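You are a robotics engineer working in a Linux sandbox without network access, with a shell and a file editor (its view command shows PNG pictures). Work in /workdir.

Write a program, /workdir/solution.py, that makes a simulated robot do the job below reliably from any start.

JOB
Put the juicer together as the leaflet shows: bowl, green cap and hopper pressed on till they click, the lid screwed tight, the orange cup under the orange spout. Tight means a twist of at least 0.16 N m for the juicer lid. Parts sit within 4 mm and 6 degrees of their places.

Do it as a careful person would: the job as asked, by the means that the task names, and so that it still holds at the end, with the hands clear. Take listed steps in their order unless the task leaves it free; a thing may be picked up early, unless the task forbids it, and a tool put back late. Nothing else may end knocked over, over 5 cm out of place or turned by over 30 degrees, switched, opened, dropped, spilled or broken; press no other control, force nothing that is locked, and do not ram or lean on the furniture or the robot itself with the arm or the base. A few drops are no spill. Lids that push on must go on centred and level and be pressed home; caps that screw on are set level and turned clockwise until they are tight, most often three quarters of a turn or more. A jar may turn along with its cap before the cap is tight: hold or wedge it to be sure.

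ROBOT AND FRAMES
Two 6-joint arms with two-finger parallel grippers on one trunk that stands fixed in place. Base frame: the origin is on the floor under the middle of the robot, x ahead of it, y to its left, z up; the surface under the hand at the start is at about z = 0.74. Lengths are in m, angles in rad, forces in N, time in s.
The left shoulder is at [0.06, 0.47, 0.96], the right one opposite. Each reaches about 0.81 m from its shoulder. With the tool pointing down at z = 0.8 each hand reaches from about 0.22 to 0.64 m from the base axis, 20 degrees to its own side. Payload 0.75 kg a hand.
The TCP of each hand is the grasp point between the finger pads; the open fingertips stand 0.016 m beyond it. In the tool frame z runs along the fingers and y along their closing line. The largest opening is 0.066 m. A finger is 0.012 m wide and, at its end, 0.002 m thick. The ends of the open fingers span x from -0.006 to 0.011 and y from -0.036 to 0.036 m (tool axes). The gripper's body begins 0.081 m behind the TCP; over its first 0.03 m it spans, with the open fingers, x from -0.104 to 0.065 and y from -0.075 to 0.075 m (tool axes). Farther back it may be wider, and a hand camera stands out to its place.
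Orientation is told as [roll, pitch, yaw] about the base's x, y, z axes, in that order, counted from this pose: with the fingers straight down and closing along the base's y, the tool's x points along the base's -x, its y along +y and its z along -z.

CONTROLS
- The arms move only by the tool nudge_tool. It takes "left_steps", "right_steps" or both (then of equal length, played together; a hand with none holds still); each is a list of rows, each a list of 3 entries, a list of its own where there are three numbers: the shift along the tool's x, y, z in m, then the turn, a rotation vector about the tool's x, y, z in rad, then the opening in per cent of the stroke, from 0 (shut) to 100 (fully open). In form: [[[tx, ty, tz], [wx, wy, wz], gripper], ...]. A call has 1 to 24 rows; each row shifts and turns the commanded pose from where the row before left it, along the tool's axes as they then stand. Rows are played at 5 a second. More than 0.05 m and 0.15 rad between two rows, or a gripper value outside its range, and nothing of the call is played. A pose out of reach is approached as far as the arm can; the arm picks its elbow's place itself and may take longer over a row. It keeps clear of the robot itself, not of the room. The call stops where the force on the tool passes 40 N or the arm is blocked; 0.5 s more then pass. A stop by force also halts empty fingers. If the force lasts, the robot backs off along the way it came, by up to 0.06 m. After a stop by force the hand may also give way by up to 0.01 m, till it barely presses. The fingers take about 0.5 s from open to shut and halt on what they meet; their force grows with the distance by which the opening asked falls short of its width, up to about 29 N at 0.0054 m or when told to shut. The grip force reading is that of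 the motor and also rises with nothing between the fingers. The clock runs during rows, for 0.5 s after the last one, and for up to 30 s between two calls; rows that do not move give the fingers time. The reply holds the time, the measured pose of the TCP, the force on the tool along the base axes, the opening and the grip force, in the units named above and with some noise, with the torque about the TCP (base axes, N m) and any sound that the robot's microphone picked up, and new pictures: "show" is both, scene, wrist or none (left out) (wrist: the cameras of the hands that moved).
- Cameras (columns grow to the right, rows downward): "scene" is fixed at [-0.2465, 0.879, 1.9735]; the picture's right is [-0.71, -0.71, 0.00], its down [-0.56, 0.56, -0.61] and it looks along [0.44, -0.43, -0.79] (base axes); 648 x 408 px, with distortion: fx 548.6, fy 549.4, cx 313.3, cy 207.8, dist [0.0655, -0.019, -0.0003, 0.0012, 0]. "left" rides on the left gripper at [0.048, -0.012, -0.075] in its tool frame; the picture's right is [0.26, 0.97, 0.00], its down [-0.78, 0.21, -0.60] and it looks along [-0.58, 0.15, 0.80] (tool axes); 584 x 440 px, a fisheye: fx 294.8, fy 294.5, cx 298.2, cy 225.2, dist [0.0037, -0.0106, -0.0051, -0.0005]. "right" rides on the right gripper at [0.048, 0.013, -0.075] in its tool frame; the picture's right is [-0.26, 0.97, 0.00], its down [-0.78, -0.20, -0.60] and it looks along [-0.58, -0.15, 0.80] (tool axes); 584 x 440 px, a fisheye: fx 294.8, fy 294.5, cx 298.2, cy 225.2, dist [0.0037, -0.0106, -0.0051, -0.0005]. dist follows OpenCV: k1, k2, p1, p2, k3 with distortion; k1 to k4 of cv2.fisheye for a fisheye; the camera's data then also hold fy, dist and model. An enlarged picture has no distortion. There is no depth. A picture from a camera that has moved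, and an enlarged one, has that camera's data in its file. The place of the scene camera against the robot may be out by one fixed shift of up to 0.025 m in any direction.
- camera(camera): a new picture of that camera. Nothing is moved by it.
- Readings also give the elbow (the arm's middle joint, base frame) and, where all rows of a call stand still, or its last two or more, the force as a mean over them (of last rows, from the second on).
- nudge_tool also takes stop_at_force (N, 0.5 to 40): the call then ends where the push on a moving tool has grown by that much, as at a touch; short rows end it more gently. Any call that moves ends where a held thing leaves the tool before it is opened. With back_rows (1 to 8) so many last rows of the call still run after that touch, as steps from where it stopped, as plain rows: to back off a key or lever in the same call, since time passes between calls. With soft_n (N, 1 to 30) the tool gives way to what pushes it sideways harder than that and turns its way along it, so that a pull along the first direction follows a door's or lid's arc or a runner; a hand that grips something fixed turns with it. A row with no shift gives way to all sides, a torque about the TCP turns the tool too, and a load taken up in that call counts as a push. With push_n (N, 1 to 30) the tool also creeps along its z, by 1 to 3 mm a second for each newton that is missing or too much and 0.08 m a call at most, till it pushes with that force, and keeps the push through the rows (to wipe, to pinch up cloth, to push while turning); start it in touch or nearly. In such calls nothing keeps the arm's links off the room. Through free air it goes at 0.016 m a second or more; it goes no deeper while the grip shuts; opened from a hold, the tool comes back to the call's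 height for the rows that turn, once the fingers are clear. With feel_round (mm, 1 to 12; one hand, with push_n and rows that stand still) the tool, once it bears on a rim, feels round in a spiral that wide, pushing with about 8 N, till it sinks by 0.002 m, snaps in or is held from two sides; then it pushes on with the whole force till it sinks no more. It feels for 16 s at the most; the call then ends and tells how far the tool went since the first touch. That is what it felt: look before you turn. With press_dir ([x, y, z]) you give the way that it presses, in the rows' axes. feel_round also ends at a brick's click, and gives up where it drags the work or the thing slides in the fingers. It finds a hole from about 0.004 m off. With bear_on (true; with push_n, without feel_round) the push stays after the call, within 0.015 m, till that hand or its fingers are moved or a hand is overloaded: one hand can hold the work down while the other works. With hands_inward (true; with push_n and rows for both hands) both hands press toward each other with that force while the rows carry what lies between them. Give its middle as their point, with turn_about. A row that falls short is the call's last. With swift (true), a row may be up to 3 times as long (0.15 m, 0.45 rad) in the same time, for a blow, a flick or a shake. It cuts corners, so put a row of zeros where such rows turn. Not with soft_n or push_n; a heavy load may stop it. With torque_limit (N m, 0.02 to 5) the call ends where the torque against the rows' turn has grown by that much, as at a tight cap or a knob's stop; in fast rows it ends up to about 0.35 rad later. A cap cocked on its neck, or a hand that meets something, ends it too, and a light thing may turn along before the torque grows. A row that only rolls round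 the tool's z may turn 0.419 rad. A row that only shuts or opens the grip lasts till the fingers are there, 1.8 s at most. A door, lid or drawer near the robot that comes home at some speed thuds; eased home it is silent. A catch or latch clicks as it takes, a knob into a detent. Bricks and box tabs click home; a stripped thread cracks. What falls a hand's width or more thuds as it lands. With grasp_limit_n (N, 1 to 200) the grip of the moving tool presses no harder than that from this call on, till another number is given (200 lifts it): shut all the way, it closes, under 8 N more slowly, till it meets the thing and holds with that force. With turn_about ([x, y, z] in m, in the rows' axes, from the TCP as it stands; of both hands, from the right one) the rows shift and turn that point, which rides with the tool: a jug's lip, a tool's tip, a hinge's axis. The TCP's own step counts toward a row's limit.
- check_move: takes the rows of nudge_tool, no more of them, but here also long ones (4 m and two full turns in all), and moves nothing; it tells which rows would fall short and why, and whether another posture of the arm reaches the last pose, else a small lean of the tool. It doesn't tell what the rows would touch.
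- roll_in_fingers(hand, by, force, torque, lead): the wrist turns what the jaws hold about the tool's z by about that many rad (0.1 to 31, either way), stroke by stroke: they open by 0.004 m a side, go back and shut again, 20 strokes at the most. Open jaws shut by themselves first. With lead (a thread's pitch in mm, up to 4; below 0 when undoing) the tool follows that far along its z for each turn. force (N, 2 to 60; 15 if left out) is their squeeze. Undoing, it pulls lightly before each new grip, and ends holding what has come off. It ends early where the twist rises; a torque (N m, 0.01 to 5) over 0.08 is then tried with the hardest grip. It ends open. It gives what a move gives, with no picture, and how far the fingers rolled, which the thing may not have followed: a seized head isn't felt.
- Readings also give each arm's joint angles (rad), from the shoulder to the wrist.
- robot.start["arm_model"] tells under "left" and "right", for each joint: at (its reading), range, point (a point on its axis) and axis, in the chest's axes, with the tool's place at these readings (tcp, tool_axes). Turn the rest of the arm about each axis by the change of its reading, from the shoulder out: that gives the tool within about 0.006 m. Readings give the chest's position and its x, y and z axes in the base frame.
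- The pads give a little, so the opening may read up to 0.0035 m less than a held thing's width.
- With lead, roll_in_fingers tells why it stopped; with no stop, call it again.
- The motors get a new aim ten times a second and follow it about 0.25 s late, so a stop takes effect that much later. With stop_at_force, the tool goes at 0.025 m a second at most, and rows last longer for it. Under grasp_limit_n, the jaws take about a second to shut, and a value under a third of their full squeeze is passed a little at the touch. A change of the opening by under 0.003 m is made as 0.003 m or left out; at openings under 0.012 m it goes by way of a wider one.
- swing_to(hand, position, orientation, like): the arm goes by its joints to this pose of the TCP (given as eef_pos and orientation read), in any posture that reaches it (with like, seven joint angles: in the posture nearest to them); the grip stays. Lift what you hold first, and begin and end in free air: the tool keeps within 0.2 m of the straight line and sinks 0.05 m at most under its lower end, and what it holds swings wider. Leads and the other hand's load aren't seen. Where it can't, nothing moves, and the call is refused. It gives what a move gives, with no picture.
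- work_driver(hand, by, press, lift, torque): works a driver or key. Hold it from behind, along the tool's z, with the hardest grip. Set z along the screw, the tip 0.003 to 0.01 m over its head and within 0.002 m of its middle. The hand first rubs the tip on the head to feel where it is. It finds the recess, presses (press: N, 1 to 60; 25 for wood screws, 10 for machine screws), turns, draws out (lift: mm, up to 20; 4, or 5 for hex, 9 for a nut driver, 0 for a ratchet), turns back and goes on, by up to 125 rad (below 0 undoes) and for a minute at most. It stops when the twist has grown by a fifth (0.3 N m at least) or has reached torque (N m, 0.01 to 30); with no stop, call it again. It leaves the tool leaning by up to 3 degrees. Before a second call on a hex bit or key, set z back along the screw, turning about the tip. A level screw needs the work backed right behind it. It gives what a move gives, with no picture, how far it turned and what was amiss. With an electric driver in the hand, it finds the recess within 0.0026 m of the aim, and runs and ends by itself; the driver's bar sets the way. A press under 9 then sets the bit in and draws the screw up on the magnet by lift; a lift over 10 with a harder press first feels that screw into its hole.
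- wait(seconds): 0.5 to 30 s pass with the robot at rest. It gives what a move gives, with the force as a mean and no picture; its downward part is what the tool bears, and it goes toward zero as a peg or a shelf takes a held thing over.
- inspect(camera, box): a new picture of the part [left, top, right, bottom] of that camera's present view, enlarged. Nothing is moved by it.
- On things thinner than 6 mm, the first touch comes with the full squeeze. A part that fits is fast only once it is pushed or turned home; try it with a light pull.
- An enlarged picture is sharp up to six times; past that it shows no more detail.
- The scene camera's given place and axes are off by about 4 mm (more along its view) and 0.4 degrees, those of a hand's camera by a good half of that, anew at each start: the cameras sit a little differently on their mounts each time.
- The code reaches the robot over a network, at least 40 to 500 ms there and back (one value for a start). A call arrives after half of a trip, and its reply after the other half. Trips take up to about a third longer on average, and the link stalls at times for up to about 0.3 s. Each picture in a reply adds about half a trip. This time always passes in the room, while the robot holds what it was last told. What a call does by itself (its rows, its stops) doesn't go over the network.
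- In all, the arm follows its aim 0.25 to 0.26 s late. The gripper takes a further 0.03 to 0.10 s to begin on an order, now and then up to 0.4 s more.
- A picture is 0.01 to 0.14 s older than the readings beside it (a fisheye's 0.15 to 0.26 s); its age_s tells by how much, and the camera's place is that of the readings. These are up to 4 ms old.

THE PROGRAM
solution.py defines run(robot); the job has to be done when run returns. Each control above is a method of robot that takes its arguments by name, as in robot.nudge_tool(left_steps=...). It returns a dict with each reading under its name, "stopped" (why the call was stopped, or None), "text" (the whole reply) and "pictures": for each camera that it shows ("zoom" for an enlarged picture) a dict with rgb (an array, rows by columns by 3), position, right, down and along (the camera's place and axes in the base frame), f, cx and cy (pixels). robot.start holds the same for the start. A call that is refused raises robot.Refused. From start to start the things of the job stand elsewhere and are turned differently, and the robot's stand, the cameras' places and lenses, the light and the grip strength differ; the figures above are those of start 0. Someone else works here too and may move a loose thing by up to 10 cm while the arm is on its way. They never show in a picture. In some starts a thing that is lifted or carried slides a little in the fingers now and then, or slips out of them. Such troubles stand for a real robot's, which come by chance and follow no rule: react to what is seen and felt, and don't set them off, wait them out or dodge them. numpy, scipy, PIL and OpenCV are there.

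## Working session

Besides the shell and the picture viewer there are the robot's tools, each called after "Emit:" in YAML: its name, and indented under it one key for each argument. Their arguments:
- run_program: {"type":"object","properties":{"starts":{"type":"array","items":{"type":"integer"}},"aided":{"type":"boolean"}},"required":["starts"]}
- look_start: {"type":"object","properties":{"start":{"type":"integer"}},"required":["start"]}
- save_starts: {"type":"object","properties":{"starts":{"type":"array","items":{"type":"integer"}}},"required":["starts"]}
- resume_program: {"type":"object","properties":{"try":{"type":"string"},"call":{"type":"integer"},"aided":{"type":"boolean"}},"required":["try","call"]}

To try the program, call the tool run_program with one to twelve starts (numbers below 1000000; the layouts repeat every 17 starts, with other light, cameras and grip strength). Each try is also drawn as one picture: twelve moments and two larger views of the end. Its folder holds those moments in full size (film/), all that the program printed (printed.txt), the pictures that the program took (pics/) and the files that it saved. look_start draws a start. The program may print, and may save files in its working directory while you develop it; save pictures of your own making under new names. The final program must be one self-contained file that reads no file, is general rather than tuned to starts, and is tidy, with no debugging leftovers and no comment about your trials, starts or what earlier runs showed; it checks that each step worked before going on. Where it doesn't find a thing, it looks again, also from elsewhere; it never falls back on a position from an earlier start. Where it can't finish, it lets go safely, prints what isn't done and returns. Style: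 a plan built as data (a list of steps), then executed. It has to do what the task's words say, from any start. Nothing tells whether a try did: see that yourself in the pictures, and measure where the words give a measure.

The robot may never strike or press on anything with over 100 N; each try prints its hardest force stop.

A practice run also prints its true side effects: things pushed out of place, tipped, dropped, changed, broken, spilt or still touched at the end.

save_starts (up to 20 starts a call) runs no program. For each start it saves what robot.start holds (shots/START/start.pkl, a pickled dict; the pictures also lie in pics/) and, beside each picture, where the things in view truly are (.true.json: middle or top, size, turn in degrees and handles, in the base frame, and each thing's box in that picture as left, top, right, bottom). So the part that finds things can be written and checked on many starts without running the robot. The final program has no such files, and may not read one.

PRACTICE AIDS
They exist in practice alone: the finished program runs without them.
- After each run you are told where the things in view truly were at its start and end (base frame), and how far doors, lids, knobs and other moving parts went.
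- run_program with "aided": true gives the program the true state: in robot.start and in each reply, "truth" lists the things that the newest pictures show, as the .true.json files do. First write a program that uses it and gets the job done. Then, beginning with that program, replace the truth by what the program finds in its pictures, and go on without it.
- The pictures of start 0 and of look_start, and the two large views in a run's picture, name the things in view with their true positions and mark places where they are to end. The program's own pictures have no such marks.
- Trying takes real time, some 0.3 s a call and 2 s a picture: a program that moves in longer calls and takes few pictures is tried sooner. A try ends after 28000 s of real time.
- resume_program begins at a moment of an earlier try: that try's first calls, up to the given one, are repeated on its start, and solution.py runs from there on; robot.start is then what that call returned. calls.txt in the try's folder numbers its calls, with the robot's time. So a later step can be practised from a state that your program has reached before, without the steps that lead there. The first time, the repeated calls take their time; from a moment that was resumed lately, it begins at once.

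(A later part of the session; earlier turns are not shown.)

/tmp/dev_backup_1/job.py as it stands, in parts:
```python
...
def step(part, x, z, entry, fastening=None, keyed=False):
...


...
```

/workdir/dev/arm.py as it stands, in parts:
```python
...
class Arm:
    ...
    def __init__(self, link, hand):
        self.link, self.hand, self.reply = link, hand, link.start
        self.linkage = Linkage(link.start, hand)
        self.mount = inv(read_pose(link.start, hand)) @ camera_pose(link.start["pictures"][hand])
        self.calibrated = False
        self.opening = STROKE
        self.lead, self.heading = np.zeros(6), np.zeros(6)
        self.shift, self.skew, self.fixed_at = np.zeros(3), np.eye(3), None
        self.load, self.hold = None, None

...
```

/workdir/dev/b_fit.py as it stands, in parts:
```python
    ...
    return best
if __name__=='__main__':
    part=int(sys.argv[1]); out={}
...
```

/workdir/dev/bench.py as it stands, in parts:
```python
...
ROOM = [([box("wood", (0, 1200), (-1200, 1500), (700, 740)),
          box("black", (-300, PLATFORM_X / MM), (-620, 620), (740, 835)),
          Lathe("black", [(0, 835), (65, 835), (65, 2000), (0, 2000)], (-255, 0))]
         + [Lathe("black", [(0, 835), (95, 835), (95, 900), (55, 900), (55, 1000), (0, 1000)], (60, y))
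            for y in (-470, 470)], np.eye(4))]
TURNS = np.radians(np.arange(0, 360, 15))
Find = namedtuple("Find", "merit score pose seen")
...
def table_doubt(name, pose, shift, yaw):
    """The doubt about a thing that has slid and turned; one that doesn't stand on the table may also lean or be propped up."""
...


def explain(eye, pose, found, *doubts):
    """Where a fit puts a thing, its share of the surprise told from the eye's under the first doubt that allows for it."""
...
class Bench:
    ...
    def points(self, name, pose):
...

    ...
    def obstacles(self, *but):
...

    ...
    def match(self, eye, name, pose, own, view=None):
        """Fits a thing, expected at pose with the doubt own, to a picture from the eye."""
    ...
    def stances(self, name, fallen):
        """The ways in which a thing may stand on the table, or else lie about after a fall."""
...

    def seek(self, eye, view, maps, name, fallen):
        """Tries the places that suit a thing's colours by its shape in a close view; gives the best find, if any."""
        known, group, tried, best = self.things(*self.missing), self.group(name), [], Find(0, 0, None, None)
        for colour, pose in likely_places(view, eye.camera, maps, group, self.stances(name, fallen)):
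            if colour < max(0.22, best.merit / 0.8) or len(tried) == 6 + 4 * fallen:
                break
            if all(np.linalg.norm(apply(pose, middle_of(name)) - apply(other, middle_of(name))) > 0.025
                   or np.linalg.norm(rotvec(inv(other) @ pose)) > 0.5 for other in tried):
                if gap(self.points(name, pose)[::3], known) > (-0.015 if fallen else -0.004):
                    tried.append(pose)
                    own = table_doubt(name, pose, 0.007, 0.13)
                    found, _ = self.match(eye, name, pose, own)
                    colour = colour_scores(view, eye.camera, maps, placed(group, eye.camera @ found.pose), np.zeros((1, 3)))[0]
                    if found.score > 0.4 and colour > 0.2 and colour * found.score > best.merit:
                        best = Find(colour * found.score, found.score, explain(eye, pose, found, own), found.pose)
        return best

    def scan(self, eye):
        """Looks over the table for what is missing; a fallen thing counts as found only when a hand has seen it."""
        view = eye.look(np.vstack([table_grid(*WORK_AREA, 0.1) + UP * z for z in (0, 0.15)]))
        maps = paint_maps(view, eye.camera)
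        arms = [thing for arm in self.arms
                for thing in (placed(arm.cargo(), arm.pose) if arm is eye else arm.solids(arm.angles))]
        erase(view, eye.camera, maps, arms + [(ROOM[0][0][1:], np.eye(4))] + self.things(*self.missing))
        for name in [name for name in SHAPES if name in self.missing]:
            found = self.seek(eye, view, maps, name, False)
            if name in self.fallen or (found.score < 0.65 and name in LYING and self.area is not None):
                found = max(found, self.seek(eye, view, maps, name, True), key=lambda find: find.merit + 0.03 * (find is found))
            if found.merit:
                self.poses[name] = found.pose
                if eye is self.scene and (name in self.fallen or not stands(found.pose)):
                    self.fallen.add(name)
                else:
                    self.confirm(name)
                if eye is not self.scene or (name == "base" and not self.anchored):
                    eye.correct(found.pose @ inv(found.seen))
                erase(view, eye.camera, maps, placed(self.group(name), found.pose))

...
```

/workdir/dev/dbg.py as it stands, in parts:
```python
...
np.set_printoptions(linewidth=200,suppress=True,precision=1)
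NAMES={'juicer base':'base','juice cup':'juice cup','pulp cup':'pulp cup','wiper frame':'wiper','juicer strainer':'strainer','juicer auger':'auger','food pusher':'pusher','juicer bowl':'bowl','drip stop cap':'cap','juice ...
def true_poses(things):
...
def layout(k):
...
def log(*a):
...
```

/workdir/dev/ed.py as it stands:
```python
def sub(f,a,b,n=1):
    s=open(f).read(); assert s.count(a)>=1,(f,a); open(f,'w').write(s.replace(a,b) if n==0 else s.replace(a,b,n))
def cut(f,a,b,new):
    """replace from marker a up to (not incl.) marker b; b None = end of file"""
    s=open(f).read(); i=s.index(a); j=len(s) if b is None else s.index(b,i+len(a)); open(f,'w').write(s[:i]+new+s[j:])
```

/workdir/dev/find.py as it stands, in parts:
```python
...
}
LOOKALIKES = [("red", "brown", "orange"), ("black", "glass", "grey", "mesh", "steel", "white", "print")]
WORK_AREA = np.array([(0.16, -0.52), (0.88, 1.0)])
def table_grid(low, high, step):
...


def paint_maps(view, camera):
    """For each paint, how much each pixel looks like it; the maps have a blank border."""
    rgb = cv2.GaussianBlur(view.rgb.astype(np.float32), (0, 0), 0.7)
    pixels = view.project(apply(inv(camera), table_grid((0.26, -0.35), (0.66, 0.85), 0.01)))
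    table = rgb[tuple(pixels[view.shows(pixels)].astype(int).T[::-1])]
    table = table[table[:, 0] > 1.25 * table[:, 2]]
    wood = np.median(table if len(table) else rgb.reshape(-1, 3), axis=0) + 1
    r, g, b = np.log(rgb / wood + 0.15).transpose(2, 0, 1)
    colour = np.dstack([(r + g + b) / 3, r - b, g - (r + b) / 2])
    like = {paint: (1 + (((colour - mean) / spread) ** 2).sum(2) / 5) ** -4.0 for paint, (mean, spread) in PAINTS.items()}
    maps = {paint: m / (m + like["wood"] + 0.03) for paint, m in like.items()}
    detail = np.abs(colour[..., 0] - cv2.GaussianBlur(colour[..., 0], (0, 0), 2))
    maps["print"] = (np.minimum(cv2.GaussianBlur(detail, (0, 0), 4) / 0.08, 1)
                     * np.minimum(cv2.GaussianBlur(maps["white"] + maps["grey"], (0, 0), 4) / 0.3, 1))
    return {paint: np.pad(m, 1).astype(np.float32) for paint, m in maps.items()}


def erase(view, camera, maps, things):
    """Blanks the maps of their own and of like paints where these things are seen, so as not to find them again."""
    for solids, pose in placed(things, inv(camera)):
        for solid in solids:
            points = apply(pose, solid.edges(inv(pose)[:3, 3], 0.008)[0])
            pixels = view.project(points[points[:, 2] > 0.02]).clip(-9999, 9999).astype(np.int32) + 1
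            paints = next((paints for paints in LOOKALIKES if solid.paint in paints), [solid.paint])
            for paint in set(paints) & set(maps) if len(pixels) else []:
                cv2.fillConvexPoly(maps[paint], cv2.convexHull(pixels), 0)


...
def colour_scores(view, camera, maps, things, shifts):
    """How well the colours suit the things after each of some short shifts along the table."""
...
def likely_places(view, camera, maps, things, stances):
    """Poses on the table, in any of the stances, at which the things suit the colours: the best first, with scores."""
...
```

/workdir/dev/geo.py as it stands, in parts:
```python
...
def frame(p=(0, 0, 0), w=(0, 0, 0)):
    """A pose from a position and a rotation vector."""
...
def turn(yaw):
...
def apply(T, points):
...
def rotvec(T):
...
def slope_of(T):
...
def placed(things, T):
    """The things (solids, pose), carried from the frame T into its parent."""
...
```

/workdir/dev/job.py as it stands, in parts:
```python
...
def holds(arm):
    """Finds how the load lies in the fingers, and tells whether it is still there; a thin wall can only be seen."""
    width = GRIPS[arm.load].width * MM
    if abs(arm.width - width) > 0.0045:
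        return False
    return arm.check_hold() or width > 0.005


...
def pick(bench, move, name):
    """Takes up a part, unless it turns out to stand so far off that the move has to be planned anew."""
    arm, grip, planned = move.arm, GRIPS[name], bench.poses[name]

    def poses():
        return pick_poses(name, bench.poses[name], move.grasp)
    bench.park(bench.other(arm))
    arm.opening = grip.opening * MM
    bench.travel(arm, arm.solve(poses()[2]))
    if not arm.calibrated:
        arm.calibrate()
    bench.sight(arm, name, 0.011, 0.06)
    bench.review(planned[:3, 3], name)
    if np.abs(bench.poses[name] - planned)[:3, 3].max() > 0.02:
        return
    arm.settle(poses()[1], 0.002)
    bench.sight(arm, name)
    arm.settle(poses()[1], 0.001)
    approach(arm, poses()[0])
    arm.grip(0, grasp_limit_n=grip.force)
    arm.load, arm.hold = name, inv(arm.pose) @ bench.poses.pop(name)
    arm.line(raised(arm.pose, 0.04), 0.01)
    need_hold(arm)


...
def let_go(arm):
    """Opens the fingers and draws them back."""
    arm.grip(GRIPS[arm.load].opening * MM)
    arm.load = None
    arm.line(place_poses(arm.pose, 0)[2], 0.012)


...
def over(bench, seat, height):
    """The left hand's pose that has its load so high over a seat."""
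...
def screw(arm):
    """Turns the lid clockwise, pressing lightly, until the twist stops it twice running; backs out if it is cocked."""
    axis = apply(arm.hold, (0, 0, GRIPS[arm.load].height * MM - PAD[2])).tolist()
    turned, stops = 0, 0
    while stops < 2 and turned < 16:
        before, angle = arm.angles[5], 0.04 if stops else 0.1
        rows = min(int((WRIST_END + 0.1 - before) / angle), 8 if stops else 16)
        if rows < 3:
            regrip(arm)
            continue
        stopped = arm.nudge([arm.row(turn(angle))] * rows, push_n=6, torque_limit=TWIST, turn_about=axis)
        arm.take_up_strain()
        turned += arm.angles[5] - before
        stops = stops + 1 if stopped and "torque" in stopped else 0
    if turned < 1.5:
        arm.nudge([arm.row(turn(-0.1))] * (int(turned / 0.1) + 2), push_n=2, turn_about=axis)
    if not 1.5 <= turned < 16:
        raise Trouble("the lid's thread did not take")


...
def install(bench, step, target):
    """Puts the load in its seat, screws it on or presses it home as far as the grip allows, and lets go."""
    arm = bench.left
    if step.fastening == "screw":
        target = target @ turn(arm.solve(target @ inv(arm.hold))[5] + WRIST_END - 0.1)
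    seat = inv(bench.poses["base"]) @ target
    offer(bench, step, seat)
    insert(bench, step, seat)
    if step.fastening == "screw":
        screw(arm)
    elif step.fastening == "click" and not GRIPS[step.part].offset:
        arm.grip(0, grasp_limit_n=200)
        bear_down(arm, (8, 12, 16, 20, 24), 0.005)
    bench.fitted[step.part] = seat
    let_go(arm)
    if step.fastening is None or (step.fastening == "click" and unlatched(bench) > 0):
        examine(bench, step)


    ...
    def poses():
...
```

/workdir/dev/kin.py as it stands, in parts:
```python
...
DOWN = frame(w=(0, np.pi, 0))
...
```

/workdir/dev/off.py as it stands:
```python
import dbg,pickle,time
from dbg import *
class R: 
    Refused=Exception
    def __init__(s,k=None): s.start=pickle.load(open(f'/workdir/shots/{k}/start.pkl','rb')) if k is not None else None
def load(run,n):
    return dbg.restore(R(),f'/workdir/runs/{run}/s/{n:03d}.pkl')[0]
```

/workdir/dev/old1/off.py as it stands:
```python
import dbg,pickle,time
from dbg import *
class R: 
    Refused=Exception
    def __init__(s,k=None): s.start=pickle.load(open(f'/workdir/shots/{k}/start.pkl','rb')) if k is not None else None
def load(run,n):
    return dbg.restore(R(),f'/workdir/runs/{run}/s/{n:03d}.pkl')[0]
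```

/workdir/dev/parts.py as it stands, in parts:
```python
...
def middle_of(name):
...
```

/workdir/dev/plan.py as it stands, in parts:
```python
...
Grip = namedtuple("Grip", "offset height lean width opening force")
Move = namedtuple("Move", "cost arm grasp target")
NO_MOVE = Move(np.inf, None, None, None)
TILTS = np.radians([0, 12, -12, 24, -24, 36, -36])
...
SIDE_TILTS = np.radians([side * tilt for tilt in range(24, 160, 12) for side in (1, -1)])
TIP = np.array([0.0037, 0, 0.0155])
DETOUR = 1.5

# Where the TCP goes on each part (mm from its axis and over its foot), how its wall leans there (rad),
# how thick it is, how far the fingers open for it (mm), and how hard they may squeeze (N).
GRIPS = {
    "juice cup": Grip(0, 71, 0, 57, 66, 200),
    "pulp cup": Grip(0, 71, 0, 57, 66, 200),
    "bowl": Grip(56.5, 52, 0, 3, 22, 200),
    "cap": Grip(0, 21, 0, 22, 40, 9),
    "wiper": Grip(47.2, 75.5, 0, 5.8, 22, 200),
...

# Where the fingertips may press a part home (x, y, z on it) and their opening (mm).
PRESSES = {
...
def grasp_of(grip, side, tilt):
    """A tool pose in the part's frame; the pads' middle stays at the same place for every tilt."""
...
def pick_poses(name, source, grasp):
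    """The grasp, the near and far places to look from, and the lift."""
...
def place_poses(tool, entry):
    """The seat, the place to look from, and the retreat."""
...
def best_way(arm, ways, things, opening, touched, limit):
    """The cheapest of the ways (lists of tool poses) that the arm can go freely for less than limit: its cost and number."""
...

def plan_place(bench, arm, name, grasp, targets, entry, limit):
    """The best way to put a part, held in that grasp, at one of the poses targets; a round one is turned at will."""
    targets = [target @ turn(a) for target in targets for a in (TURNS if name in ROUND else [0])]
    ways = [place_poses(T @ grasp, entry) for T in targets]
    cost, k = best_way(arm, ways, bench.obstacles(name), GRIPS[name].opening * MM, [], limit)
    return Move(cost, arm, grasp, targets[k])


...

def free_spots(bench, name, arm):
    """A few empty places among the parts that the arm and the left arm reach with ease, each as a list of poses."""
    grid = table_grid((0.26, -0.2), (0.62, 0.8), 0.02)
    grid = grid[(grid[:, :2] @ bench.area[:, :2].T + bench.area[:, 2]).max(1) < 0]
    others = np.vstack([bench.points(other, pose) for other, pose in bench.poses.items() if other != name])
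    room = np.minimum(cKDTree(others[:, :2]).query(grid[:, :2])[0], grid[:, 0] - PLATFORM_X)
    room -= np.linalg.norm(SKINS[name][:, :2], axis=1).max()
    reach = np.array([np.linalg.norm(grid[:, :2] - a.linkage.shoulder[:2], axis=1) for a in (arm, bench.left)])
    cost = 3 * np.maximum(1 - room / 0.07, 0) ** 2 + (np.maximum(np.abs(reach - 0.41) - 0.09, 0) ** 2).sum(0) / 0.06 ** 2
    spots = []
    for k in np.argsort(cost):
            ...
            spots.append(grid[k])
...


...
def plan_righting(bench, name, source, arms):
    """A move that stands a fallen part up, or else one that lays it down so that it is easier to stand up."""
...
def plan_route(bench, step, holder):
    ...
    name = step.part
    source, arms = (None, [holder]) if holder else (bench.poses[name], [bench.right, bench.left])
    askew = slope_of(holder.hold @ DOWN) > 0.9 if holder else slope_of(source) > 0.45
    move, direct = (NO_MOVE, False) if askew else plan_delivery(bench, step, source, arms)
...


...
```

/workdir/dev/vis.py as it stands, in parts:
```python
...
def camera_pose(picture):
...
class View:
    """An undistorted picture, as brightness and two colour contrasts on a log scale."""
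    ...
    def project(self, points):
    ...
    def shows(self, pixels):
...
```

View /workdir/v/a.png

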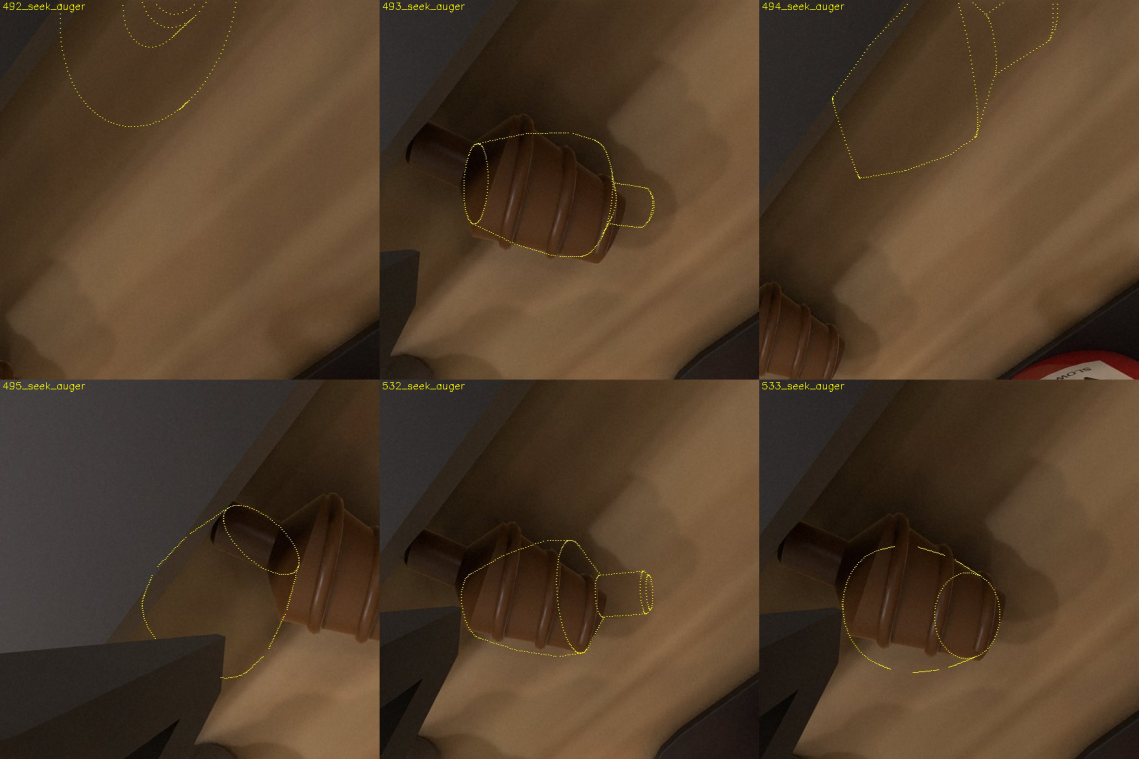

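```bash
cd /workdir/dev; cat > x2.py <<'EOF'
from off import *
import json,glob,find
def pic(f):
    p=json.load(open(f[:-4]+'.json')); p['rgb']=cv2.imread(f)[...,::-1].copy(); return p
fs=[f for f in sorted(glob.glob('/workdir/runs/037_start16/pics/*_zoom.png')) if 480<int(f.split('/')[-1][:3])<560 and json.load(open(f[:-4]+'.json'))['f']<420]
print([f[-12:] for f in fs]); p=pic(fs[0]); v=View(p,1); cam=camera_pose(p)
M=paint_maps(v,cam); im=v.rgb[...,::-1].copy()
for x in (0.17,0.2):
  for z in (0.74,0.835):
    for u in v.project(apply(inv(cam),[(x,y,z) for y in np.arange(-.3,.4,.005)])): cv2.circle(im,tuple(u.astype(int)),1,(0,255,255) if x>.19 else (255,0,255),-1)
cv2.imwrite('/workdir/v/a.png',np.hstack([im,cv2.cvtColor((M['brown'][1:-1,1:-1]*255).astype(np.uint8),8)]))
EOF
python3 x2.py; ls *.py | tr '\n' ' '
```

```text
['481_zoom.png', '484_zoom.png', '485_zoom.png', '493_zoom.png', '496_zoom.png', '534_zoom.png']
_a.py arm.py armerr.py b_diag.py b_fit.py b_res.py b_var.py bench.py bundle.py colours.py colours2.py dbg.py dl.py ed.py exp.py find.py fing.py fing2.py fmask.py fric.py geo.py job.py kin.py off.py parts.py plan.py rzmap.py shapefit.py shapes0.py shapes1.py side.py t.py t_f.py t_find.py t_find2.py t_find3.py t_leaf.py t_plan.py t_press.py v2.py vis.py x.py x2.py x_cap.py x_drop.py 
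```

View /workdir/v/a.png

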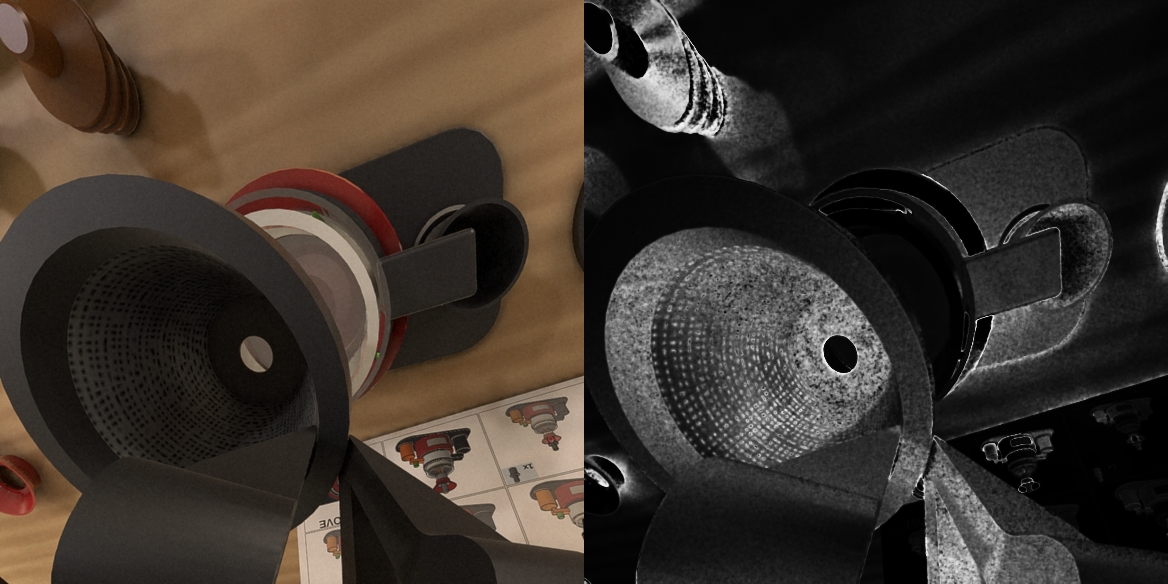

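```bash
cd /workdir/dev; cat > t_col.py <<'EOF'
from off import *
import json,glob,find,dl
def pic(f):
    p=json.load(open(f[:-4]+'.json')); p['rgb']=cv2.imread(f)[...,::-1].copy(); return p
def maps2(view,camera,shade,w):
    rgb = cv2.GaussianBlur(view.rgb.astype(np.float32), (0, 0), 0.7)
    pixels = view.project(apply(inv(camera), table_grid((0.26, -0.35), (0.66, 0.85), 0.01)))
    table = rgb[tuple(pixels[view.shows(pixels)].astype(int).T[::-1])]
    table = table[table[:, 0] > 1.25 * table[:, 2]]
    wood = np.median(table if len(table) else rgb.reshape(-1, 3), axis=0) + 1
    r, g, b = np.log(rgb / wood + 0.15).transpose(2, 0, 1)
    colour = np.dstack([(r + g + b) / 3, r - b, g - (r + b) / 2])
    P=dict(PAINTS,shade=shade)
    like = {paint: (1 + (((colour - mean) / spread) ** 2).sum(2) / 5) ** -4.0 for paint, (mean, spread) in P.items()}
    maps={}
    for paint,m in like.items():
        fam=next((f for f in LOOKALIKES if paint in f),[paint])
        maps[paint]=m/(m+like['wood']+0.03+w*np.max([x for p,x in like.items() if p not in fam and p!='wood'],0))
    return {paint: np.pad(m, 1).astype(np.float32) for paint, m in maps.items()},colour
if __name__=='__main__':
  S=((-0.4,0.03,0),(0.25,0.08,0.025))
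  runs=sorted(glob.glob('/workdir/runs/03[1567]_start*'))[int(sys.argv[1])::2]; res={}
  for run in runs:
    k=int(run.split('start')[1]); f=sorted(glob.glob(run+'/pics/*_zoom.png'))[0]; p=pic(f); v=View(p,1); cam=camera_pose(p); L=layout(k%17)
    for w in (0,1):
        M,_=maps2(v,cam,S,w)
        for name in ('auger','pulp cup','strainer','pusher','lid','cap'):
            m={a:x.copy() for a,x in M.items()}; order=list(SHAPES)
            if name not in L: continue
            erase(v,cam,m,[(ROOM[0][0][1:],np.eye(4))]+[(SHAPES[n],L[n]) for n in order[:order.index(name)] if n in L])
            c=likely_places(v,cam,m,[(SHAPES[name],np.eye(4))],[np.eye(4)])
            d=np.array([np.linalg.norm((T-L[name])[:3,3]) for s,T in c]); s=np.array([s for s,T in c])
            res.setdefault((name,w),[]).append((s[d<0.04].max(initial=0),s[d>0.07].max()))
  for k,r in sorted(res.items()): r=np.array(r); print(k,'true med %.2f p20 %.2f false med %.2f wins %d/%d'%(np.median(r[:,0]),np.percentile(r[:,0],20),np.median(r[:,1]),(r[:,0]>r[:,1]).sum(),len(r)))
EOF
export OMP_NUM_THREADS=1; timeout 500 python3 t_col.py 0 > b0.txt 2>&1 & timeout 500 python3 t_col.py 1 > b1.txt 2>&1; wait; paste b0.txt b1.txt | cut -c1-150
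cat > x2.py <<'EOF'
from t_col import *
fs=[f for f in sorted(glob.glob('/workdir/runs/037_start16/pics/*_zoom.png')) if 520<int(f.split('/')[-1][:3])<600 and json.load(open(f[:-4]+'.json'))['f']<420]
print([f[-12:] for f in fs]); p=pic(fs[0]); v=View(p,1); cam=camera_pose(p)
M,col=maps2(v,cam,((-0.4,0.03,0),(0.25,0.08,0.025)),1); M0=paint_maps(v,cam); im=v.rgb[...,::-1].copy()
for x in (0.17,0.2):
  for z in (0.835,):
    for u in v.project(apply(inv(cam),[(x,y,z) for y in np.arange(-.3,.4,.005)])): cv2.circle(im,tuple(u.astype(int)),1,(0,255,255) if x>.19 else (255,0,255),-1)
cv2.imwrite('/workdir/v/a.png',cv2.resize(np.hstack([im]+[cv2.cvtColor((m['brown'][1:-1,1:-1]*255).astype(np.uint8),8) for m in (M0,M)]),None,fx=.75,fy=.75,interpolation=cv2.INTER_AREA))
EOF
python3 x2.py
```

```text
('auger', 0) true med 0.54 p20 0.45 false med 0.44 wins 8/9	('auger', 0) true med 0.58 p20 0.56 false med 0.40 wins 8/8
('auger', 1) true med 0.52 p20 0.44 false med 0.36 wins 8/9	('auger', 1) true med 0.55 p20 0.53 false med 0.35 wins 8/8
('cap', 0) true med 0.53 p20 0.50 false med 0.24 wins 9/9	('cap', 0) true med 0.55 p20 0.52 false med 0.24 wins 8/8
('cap', 1) true med 0.54 p20 0.51 false med 0.19 wins 9/9	('cap', 1) true med 0.57 p20 0.53 false med 0.18 wins 8/8
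('lid', 0) true med 0.71 p20 0.69 false med 0.39 wins 9/9	('lid', 0) true med 0.78 p20 0.74 false med 0.40 wins 8/8
('lid', 1) true med 0.67 p20 0.65 false med 0.38 wins 9/9	('lid', 1) true med 0.73 p20 0.72 false med 0.41 wins 8/8
('pulp cup', 0) true med 0.63 p20 0.45 false med 0.51 wins 7/9	('pulp cup', 0) true med 0.55 p20 0.51 false med 0.48 wins 6/8
('pulp cup', 1) true med 0.56 p20 0.38 false med 0.51 wins 5/9	('pulp cup', 1) true med 0.54 p20 0.48 false med 0.47 wins 4/8
('pusher', 0) true med 0.69 p20 0.47 false med 0.44 wins 7/9	('pusher', 0) true med 0.73 p20 0.50 false med 0.44 wins 6/8
('pusher', 1) true med 0.66 p20 0.46 false med 0.44 wins 6/9	('pusher', 1) true med 0.71 p20 0.50 false med 0.44 wins 6/8
('strainer', 0) true med 0.60 p20 0.58 false med 0.51 wins 9/9	('strainer', 0) true med 0.64 p20 0.55 false med 0.44 wins 7/8
('strainer', 1) true med 0.55 p20 0.50 false med 0.50 wins 7/9	('strainer', 1) true med 0.57 p20 0.50 false med 0.45 wins 5/8
['534_zoom.png', '574_zoom.png']
```

View /workdir/v/a.png

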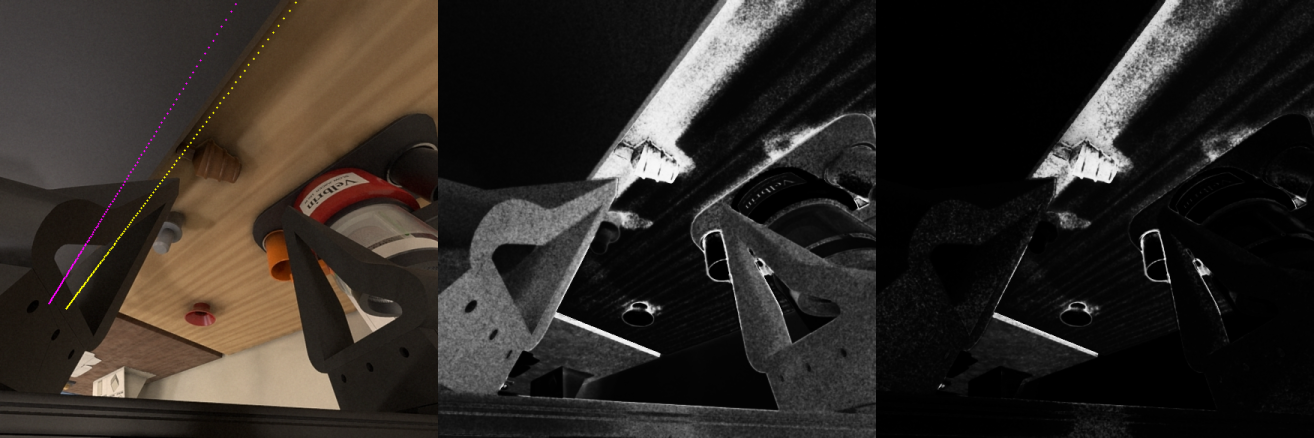

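```bash
cd /workdir/dev; python3 - <<'EOF'
from ed import *
sub('find.py','''    maps = {paint: m / (m + like["wood"] + 0.03) for paint, m in like.items()}
''','''    maps = {paint: m / (m + like["wood"] + like["black"] * (paint not in NEUTRAL) + 0.03) for paint, m in like.items()}
''')
sub('find.py','LOOKALIKES = [("red", "brown", "orange"), ("black", "glass", "grey", "mesh", "steel", "white", "print")]','WARM, NEUTRAL = ("red", "brown", "orange"), ("black", "glass", "grey", "mesh", "steel", "white", "print")')
sub('find.py','for paints in LOOKALIKES if','for paints in (WARM, NEUTRAL) if')
cut('bench.py','    def seek(self','    def scan(','''    def seek(self, eye, view, maps, name, fallen):
        """Tries the places that suit a thing's colours by its shape in a close view; gives the best find, if any."""
        known, group, middle = self.things(*self.missing), self.group(name), middle_of(name)
        tried, best = [], Find(0, 0, None, None)
        for colour, pose in likely_places(view, eye.camera, maps, group, self.stances(name, fallen)):
            if colour < max(0.22, best.merit / 0.85) or len(tried) == (30 if fallen and eye is not self.scene else 6):
                break
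            near = [other for other in tried if np.linalg.norm(apply(pose - other, middle)) < 0.025]
            if all(np.linalg.norm(rotvec(inv(other) @ pose)) > 0.45 for other in near):
                if gap(self.points(name, pose)[::3], known + ROOM) > (-0.015 if fallen else -0.004 - self.scene.slack * 0):
                    tried.append(pose)
                    own = table_doubt(name, pose, 0.007, 0.13)
                    found, _ = self.match(eye, name, pose, own)
                    colour = colour_scores(view, eye.camera, maps, placed(group, eye.camera @ found.pose), np.zeros((1, 3)))[0]
                    if found.score > 0.4 and colour > 0.2 and colour * found.score > best.merit:
                        best = Find(colour * found.score, found.score, explain(eye, pose, found, own), found.pose)
        return best

''')
sub('bench.py','known + ROOM) > (-0.015 if fallen else -0.004 - self.scene.slack * 0)','known) > (-0.015 if fallen else -0.004)')
# spare grips
sub('plan.py','Move = namedtuple("Move", "cost arm grasp target")\nNO_MOVE = Move(np.inf, None, None, None)','Move = namedtuple("Move", "cost arm grip grasp target")\nNO_MOVE = Move(np.inf, None, None, None, None)')
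sub('plan.py','# Where the fingertips may press','''# Grips round the body, for parts that have fallen over.
SPARE_GRIPS = {
    "juice cup": Grip(0, 44, 0, 54, 66, 200),
    "pulp cup": Grip(0, 44, 0, 54, 66, 200),
    "strainer": Grip(0, 26, 0, 55, 66, 200),
    "auger": Grip(0, 52, 0, 55, 66, 200),
    "hopper": Grip(0, 17, 0, 54, 66, 200),
    "pusher": Grip(0, 40, 0, 35, 52, 200),
}

# Where the fingertips may press''')
cut('plan.py','def plan_place(','def free_spots','''def plan_place(bench, arm, name, grip, grasp, targets, entry, limit):
    """The best way to put a part, held in that grasp, at one of the poses targets; a round one is turned at will."""
    targets = [target @ turn(a) for target in targets for a in (TURNS if name in ROUND else [0])]
    ways = [place_poses(T @ grasp, entry) for T in targets]
    cost, k = best_way(arm, ways, bench.obstacles(name), grip.opening * MM, [], limit)
    return Move(cost, arm, grip, grasp, targets[k])


def choices(name, source, target, upright):
    """The grips and tilts that may take a part from one pose to another, each after its cost; the cheapest first."""
    slopes = np.array([slope_of(source), slope_of(target)])
    if slopes[0] < FALLEN:
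        grips, tilts = [GRIPS[name]], TILTS[:1] if upright else TILTS
    else:
        grips, tilts = [table[name] for table in (GRIPS, SPARE_GRIPS) if name in table], SIDE_TILTS
    return sorted((1.5 * ((abs(tilt) - slopes) ** 2).sum() + k, grip, tilt) for k, grip in enumerate(grips) for tilt in tilts)


def plan_move(bench, arm, name, source, targets, entry=0.02, upright=False, limit=np.inf):
    """The best way for one arm to take a part to one of the poses targets, from the pose source or else from its hold."""
    if not targets or (source is None and upright and arm.hold[2, 2] > -0.99):
        return NO_MOVE
    if source is None:
        return plan_place(bench, arm, name, arm.manner, inv(arm.hold), targets, entry, limit)
    things, best = bench.obstacles(name), NO_MOVE
    for cost, grip, tilt in choices(name, source, targets[0], upright):
        for side in (1, -1) if grip.offset else (1,):
            for turns in [TURNS] if name in ROUND else TURNS[:, None]:
                if cost < limit:
                    grasps = [turn(a) @ grasp_of(grip, side, tilt) for a in turns]
                    take, k = best_way(arm, [pick_poses(name, source, grasp) for grasp in grasps], things,
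                                       grip.opening * MM, [(SHAPES[name], source)], limit - cost)
                    if take < np.inf:
                        move = plan_place(bench, arm, name, grip, grasps[k], targets, entry, limit - cost - take)
                        best = min(best, move._replace(cost=cost + take + move.cost), key=cost_of)
                        limit = min(limit, best.cost)
    return best


''')
sub('plan.py','DETOUR = 1.5\n','DETOUR = 1.5\nFALLEN = 0.45\n')
sub('plan.py','askew = slope_of(holder.hold @ DOWN) > 0.9 if holder else slope_of(source) > 0.45','askew = slope_of(holder.hold @ DOWN) > 0.9 or holder.manner is not GRIPS[name] if holder else slope_of(source) > FALLEN')
sub('arm.py','self.load, self.hold = None, None','self.load, self.hold, self.manner = None, None, None')
sub('job.py','width = GRIPS[arm.load].width * MM','width = arm.manner.width * MM')
sub('job.py','arm, grip, planned = move.arm, GRIPS[name], bench.poses[name]','arm, grip, planned = move.arm, move.grip, bench.poses[name]')
sub('job.py','arm.load, arm.hold = name, inv(arm.pose) @ bench.poses.pop(name)','arm.load, arm.hold, arm.manner = name, inv(arm.pose) @ bench.poses.pop(name), grip')
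sub('job.py','arm.grip(GRIPS[arm.load].opening * MM)','arm.grip(arm.manner.opening * MM)')
sub('job.py','GRIPS[arm.load].height','arm.manner.height')
sub('job.py','not GRIPS[step.part].offset','not arm.manner.offset')
sub('plan.py','holder.manner is not GRIPS[name]','holder.manner != GRIPS[name]')
EOF
grep -n -E "^== juice cup" ../runs/037_start15/log.txt | sed -n 5,9p; grep -A12 STAGED ../runs/037_start15/log.txt | grep -v seek | cut -c1-200 | head; grep -E "scan" ../runs/037_start15/log.txt | grep -o -E "scan \[[0-9]*|juic \[[^]]*\] tilt [0-9/]*" | tail -12 | tr '\n' ' '
```

```text
159:== juice cup call 175 t=193.0
164:== juice cup call 179 t=200.5
175:== juice cup call 193 t=218.4
178:== juice cup call 193 t=218.4
208:== juice cup call 231 t=271.7
!! TROUBLE juice cup STAGED drop of juice cup at row 5 from 0.15
  recover [179 t=200.5] cpu 0.0 
== juice cup call 179 t=200.5
  scan [182 t=208.6] cpu 2.2 missing ['juice cup'] base [-1, -1] 0d bowl [4, 2] -0d lid [1, -2] wipe [2, -2] hopp [-5, -3] auge [1, 4] cap [-5, -2] leaf [-2, 104] -0d stra [-3, -3] push [-5, 0] pulp [
   [185] sight pusher 0.81 n=438 d=[-3.6  1.3  0.1] [ 0.4  0.4 -0.1]
  scan [193 t=218.4] cpu 9.1 missing [] base [-1, -1] 0d bowl [4, 2] -0d lid [1, -2] wipe [2, -2] hopp [-5, -3] auge [1, 4] cap [-5, -2] leaf [-2, 104] -0d stra [-3, -3] push [-5, 0] pulp [-4, 5] juic
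scan [383 juic [-3, -4, 0] tilt 88/88 scan [404 juic [-3, -4, 0] tilt 88/88 scan [417 juic [-4, -4, -1] tilt 88/88 scan [420 juic [-4, -4, -1] tilt 88/88 scan [441 juic [-4, -4, -1] tilt 88/88 scan [454 juic [-3, -5, 0] tilt 88/88 
```

```bash
cd /workdir/dev; cat > x2.py <<'EOF'
from off import *
import plan
b=load('037_start15',193); P=b.poses['juice cup']; print(P[:3,3]*1000,P[:3,2])
for arm in b.arms:
    print(arm.hand,[(s[0][:2,3]*1000) for s in free_spots(b,'juice cup',arm)])
    for cost,grip,tilt in choices('juice cup',P,frame(),False):
        gr=[turn(a)@grasp_of(grip,1,tilt) for a in TURNS]; W=[pick_poses('juice cup',P,g) for g in gr]
        r=best_way(arm,W,b.obstacles('juice cup'),0.066,[(SHAPES['juice cup'],P)],np.inf); r0=best_way(arm,W,[],0.066,[],np.inf); r1=best_way(arm,W,ROOM,0.066,[(SHAPES['juice cup'],P)],np.inf)
        if r0[0]<99: print('  ',grip.height,round(np.degrees(tilt)),'%.1f free %.1f self+table %.1f'%(r[0],r0[0],r1[0]))
t=time.time(); m=plan_righting(b,'juice cup',P,b.arms); print(m.cost,m.grip,time.time()-t)
EOF
OMP_NUM_THREADS=1 python3 x2.py
```

```text
[ 520.5 -100.2  765.1] [ 1.  -0.1  0. ]
left [array([340., 280.]), array([420., 480.]), array([360., 340.]), array([280., 260.])]
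right [array([ 280., -120.]), array([420., -20.]), array([400., -80.]), array([460., -60.])]
   71 -84 inf free 1.4 self+table 2.4
   71 84 inf free 1.6 self+table 2.5
   44 -84 inf free 0.7 self+table 1.8
   44 84 inf free 1.2 self+table 1.8
   71 -96 inf free 0.6 self+table 0.9
   71 96 inf free 0.9 self+table 0.9
   44 -96 inf free 0.3 self+table 0.5
   44 96 2.9 free 0.5 self+table 0.6
   71 -108 inf free 0.4 self+table 0.6
   71 108 inf free 0.5 self+table 0.6
   44 -108 0.7 free 0.3 self+table 0.5
   44 108 0.7 free 0.4 self+table 0.6
   71 -120 inf free 0.7 self+table 0.7
   71 120 inf free 0.8 self+table 0.8
   44 -120 0.6 free 0.5 self+table 0.5
   44 120 1.0 free 0.6 self+table 0.6
   71 -132 inf free 1.0 self+table 1.0
   71 132 inf free 1.0 self+table 1.0
   44 -132 1.0 free 0.9 self+table 0.9
   44 132 1.3 free 0.9 self+table 0.9
   71 -144 inf free 1.5 self+table 1.5
   71 144 inf free 1.4 self+table inf
   44 -144 1.6 free 1.4 self+table 1.4
   44 144 inf free 1.3 self+table inf
   71 -156 inf free 2.2 self+table inf
   71 156 inf free 2.0 self+table inf
   44 -156 inf free 2.1 self+table inf
   44 156 inf free 1.9 self+table inf
4.095755211767858 Grip(offset=0, height=44, lean=0, width=54, opening=66, force=200) 7.990099906921387
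```

```bash
cd /workdir; ls; ls dev; wc -l dev/{geo,parts,vis,find,kin,arm,bench,plan,job}.py; cat solution.py; cat sum.sh
```

```text
dev
mm.py
mont.py
pics
runs
shots
show.sh
solution.py
start0
sum.sh
v
__pycache__
_a.py
arm.py
armerr.py
b0.txt
b1.txt
b_diag.py
b_fit.py
b_res.py
b_var.py
bench.py
bench0.pkl
bench1.pkl
bundle.py
cases.pkl
colours.py
colours2.py
dbg.py
dl.py
ed.py
err_12.pkl
err_21.pkl
err_4.pkl
exp.py
find.py
fing.py
fing2.py
fit_auger.pkl
fit_base.pkl
fit_bowl.pkl
fit_cap.pkl
fit_frame.pkl
fit_hopper.pkl
fit_juice.pkl
fit_lid.pkl
fit_pulp.pkl
fit_pusher.pkl
fit_strainer.pkl
fmask.py
fric.py
geo.py
job.py
kin.py
off.py
old1
old2
p0.txt
p1.txt
parts.py
plan.py
rzmap.py
shapefit.py
shapes0.py
shapes1.py
side.py
stub.txt
t.py
t_col.py
t_f.py
t_find.py
t_find2.py
t_find3.py
t_leaf.py
t_plan.py
t_press.py
v2.py
vis.py
x.py
x2.py
x_cap.py
x_drop.py
  238 dev/geo.py
   65 dev/parts.py
  172 dev/vis.py
   97 dev/find.py
   56 dev/kin.py
  350 dev/arm.py
  268 dev/bench.py
  221 dev/plan.py
  373 dev/job.py
 1840 total
import sys; sys.path.insert(0,'/workdir/dev')
import dbg
def run(robot): dbg.run(robot,drops=0.5)
#!/bin/bash
# summary of runs: troubles, odd sounds, truth moves, verdicts
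for d in "$@"; do echo "### $d"; grep -E "TROUBLE|VERDICT|heard: [^st]|heard: snap.|stopped in row.*(limit|blocked)|rests_in.*False|regrip${X:+|$X}" $d/log.txt | sed -e 's/ cpu [0-9.]*//' -e "s/{'push_n': 6, 'feel_round': 4} the left tool went since the first touch/feel/" -e 's/!! TROUBLE/!!/' | uniq -c | sed 's/^ *1 //' | cut -c1-${W:-150}; grep -A12 Traceback $d/printed.txt | tail -5; done
```

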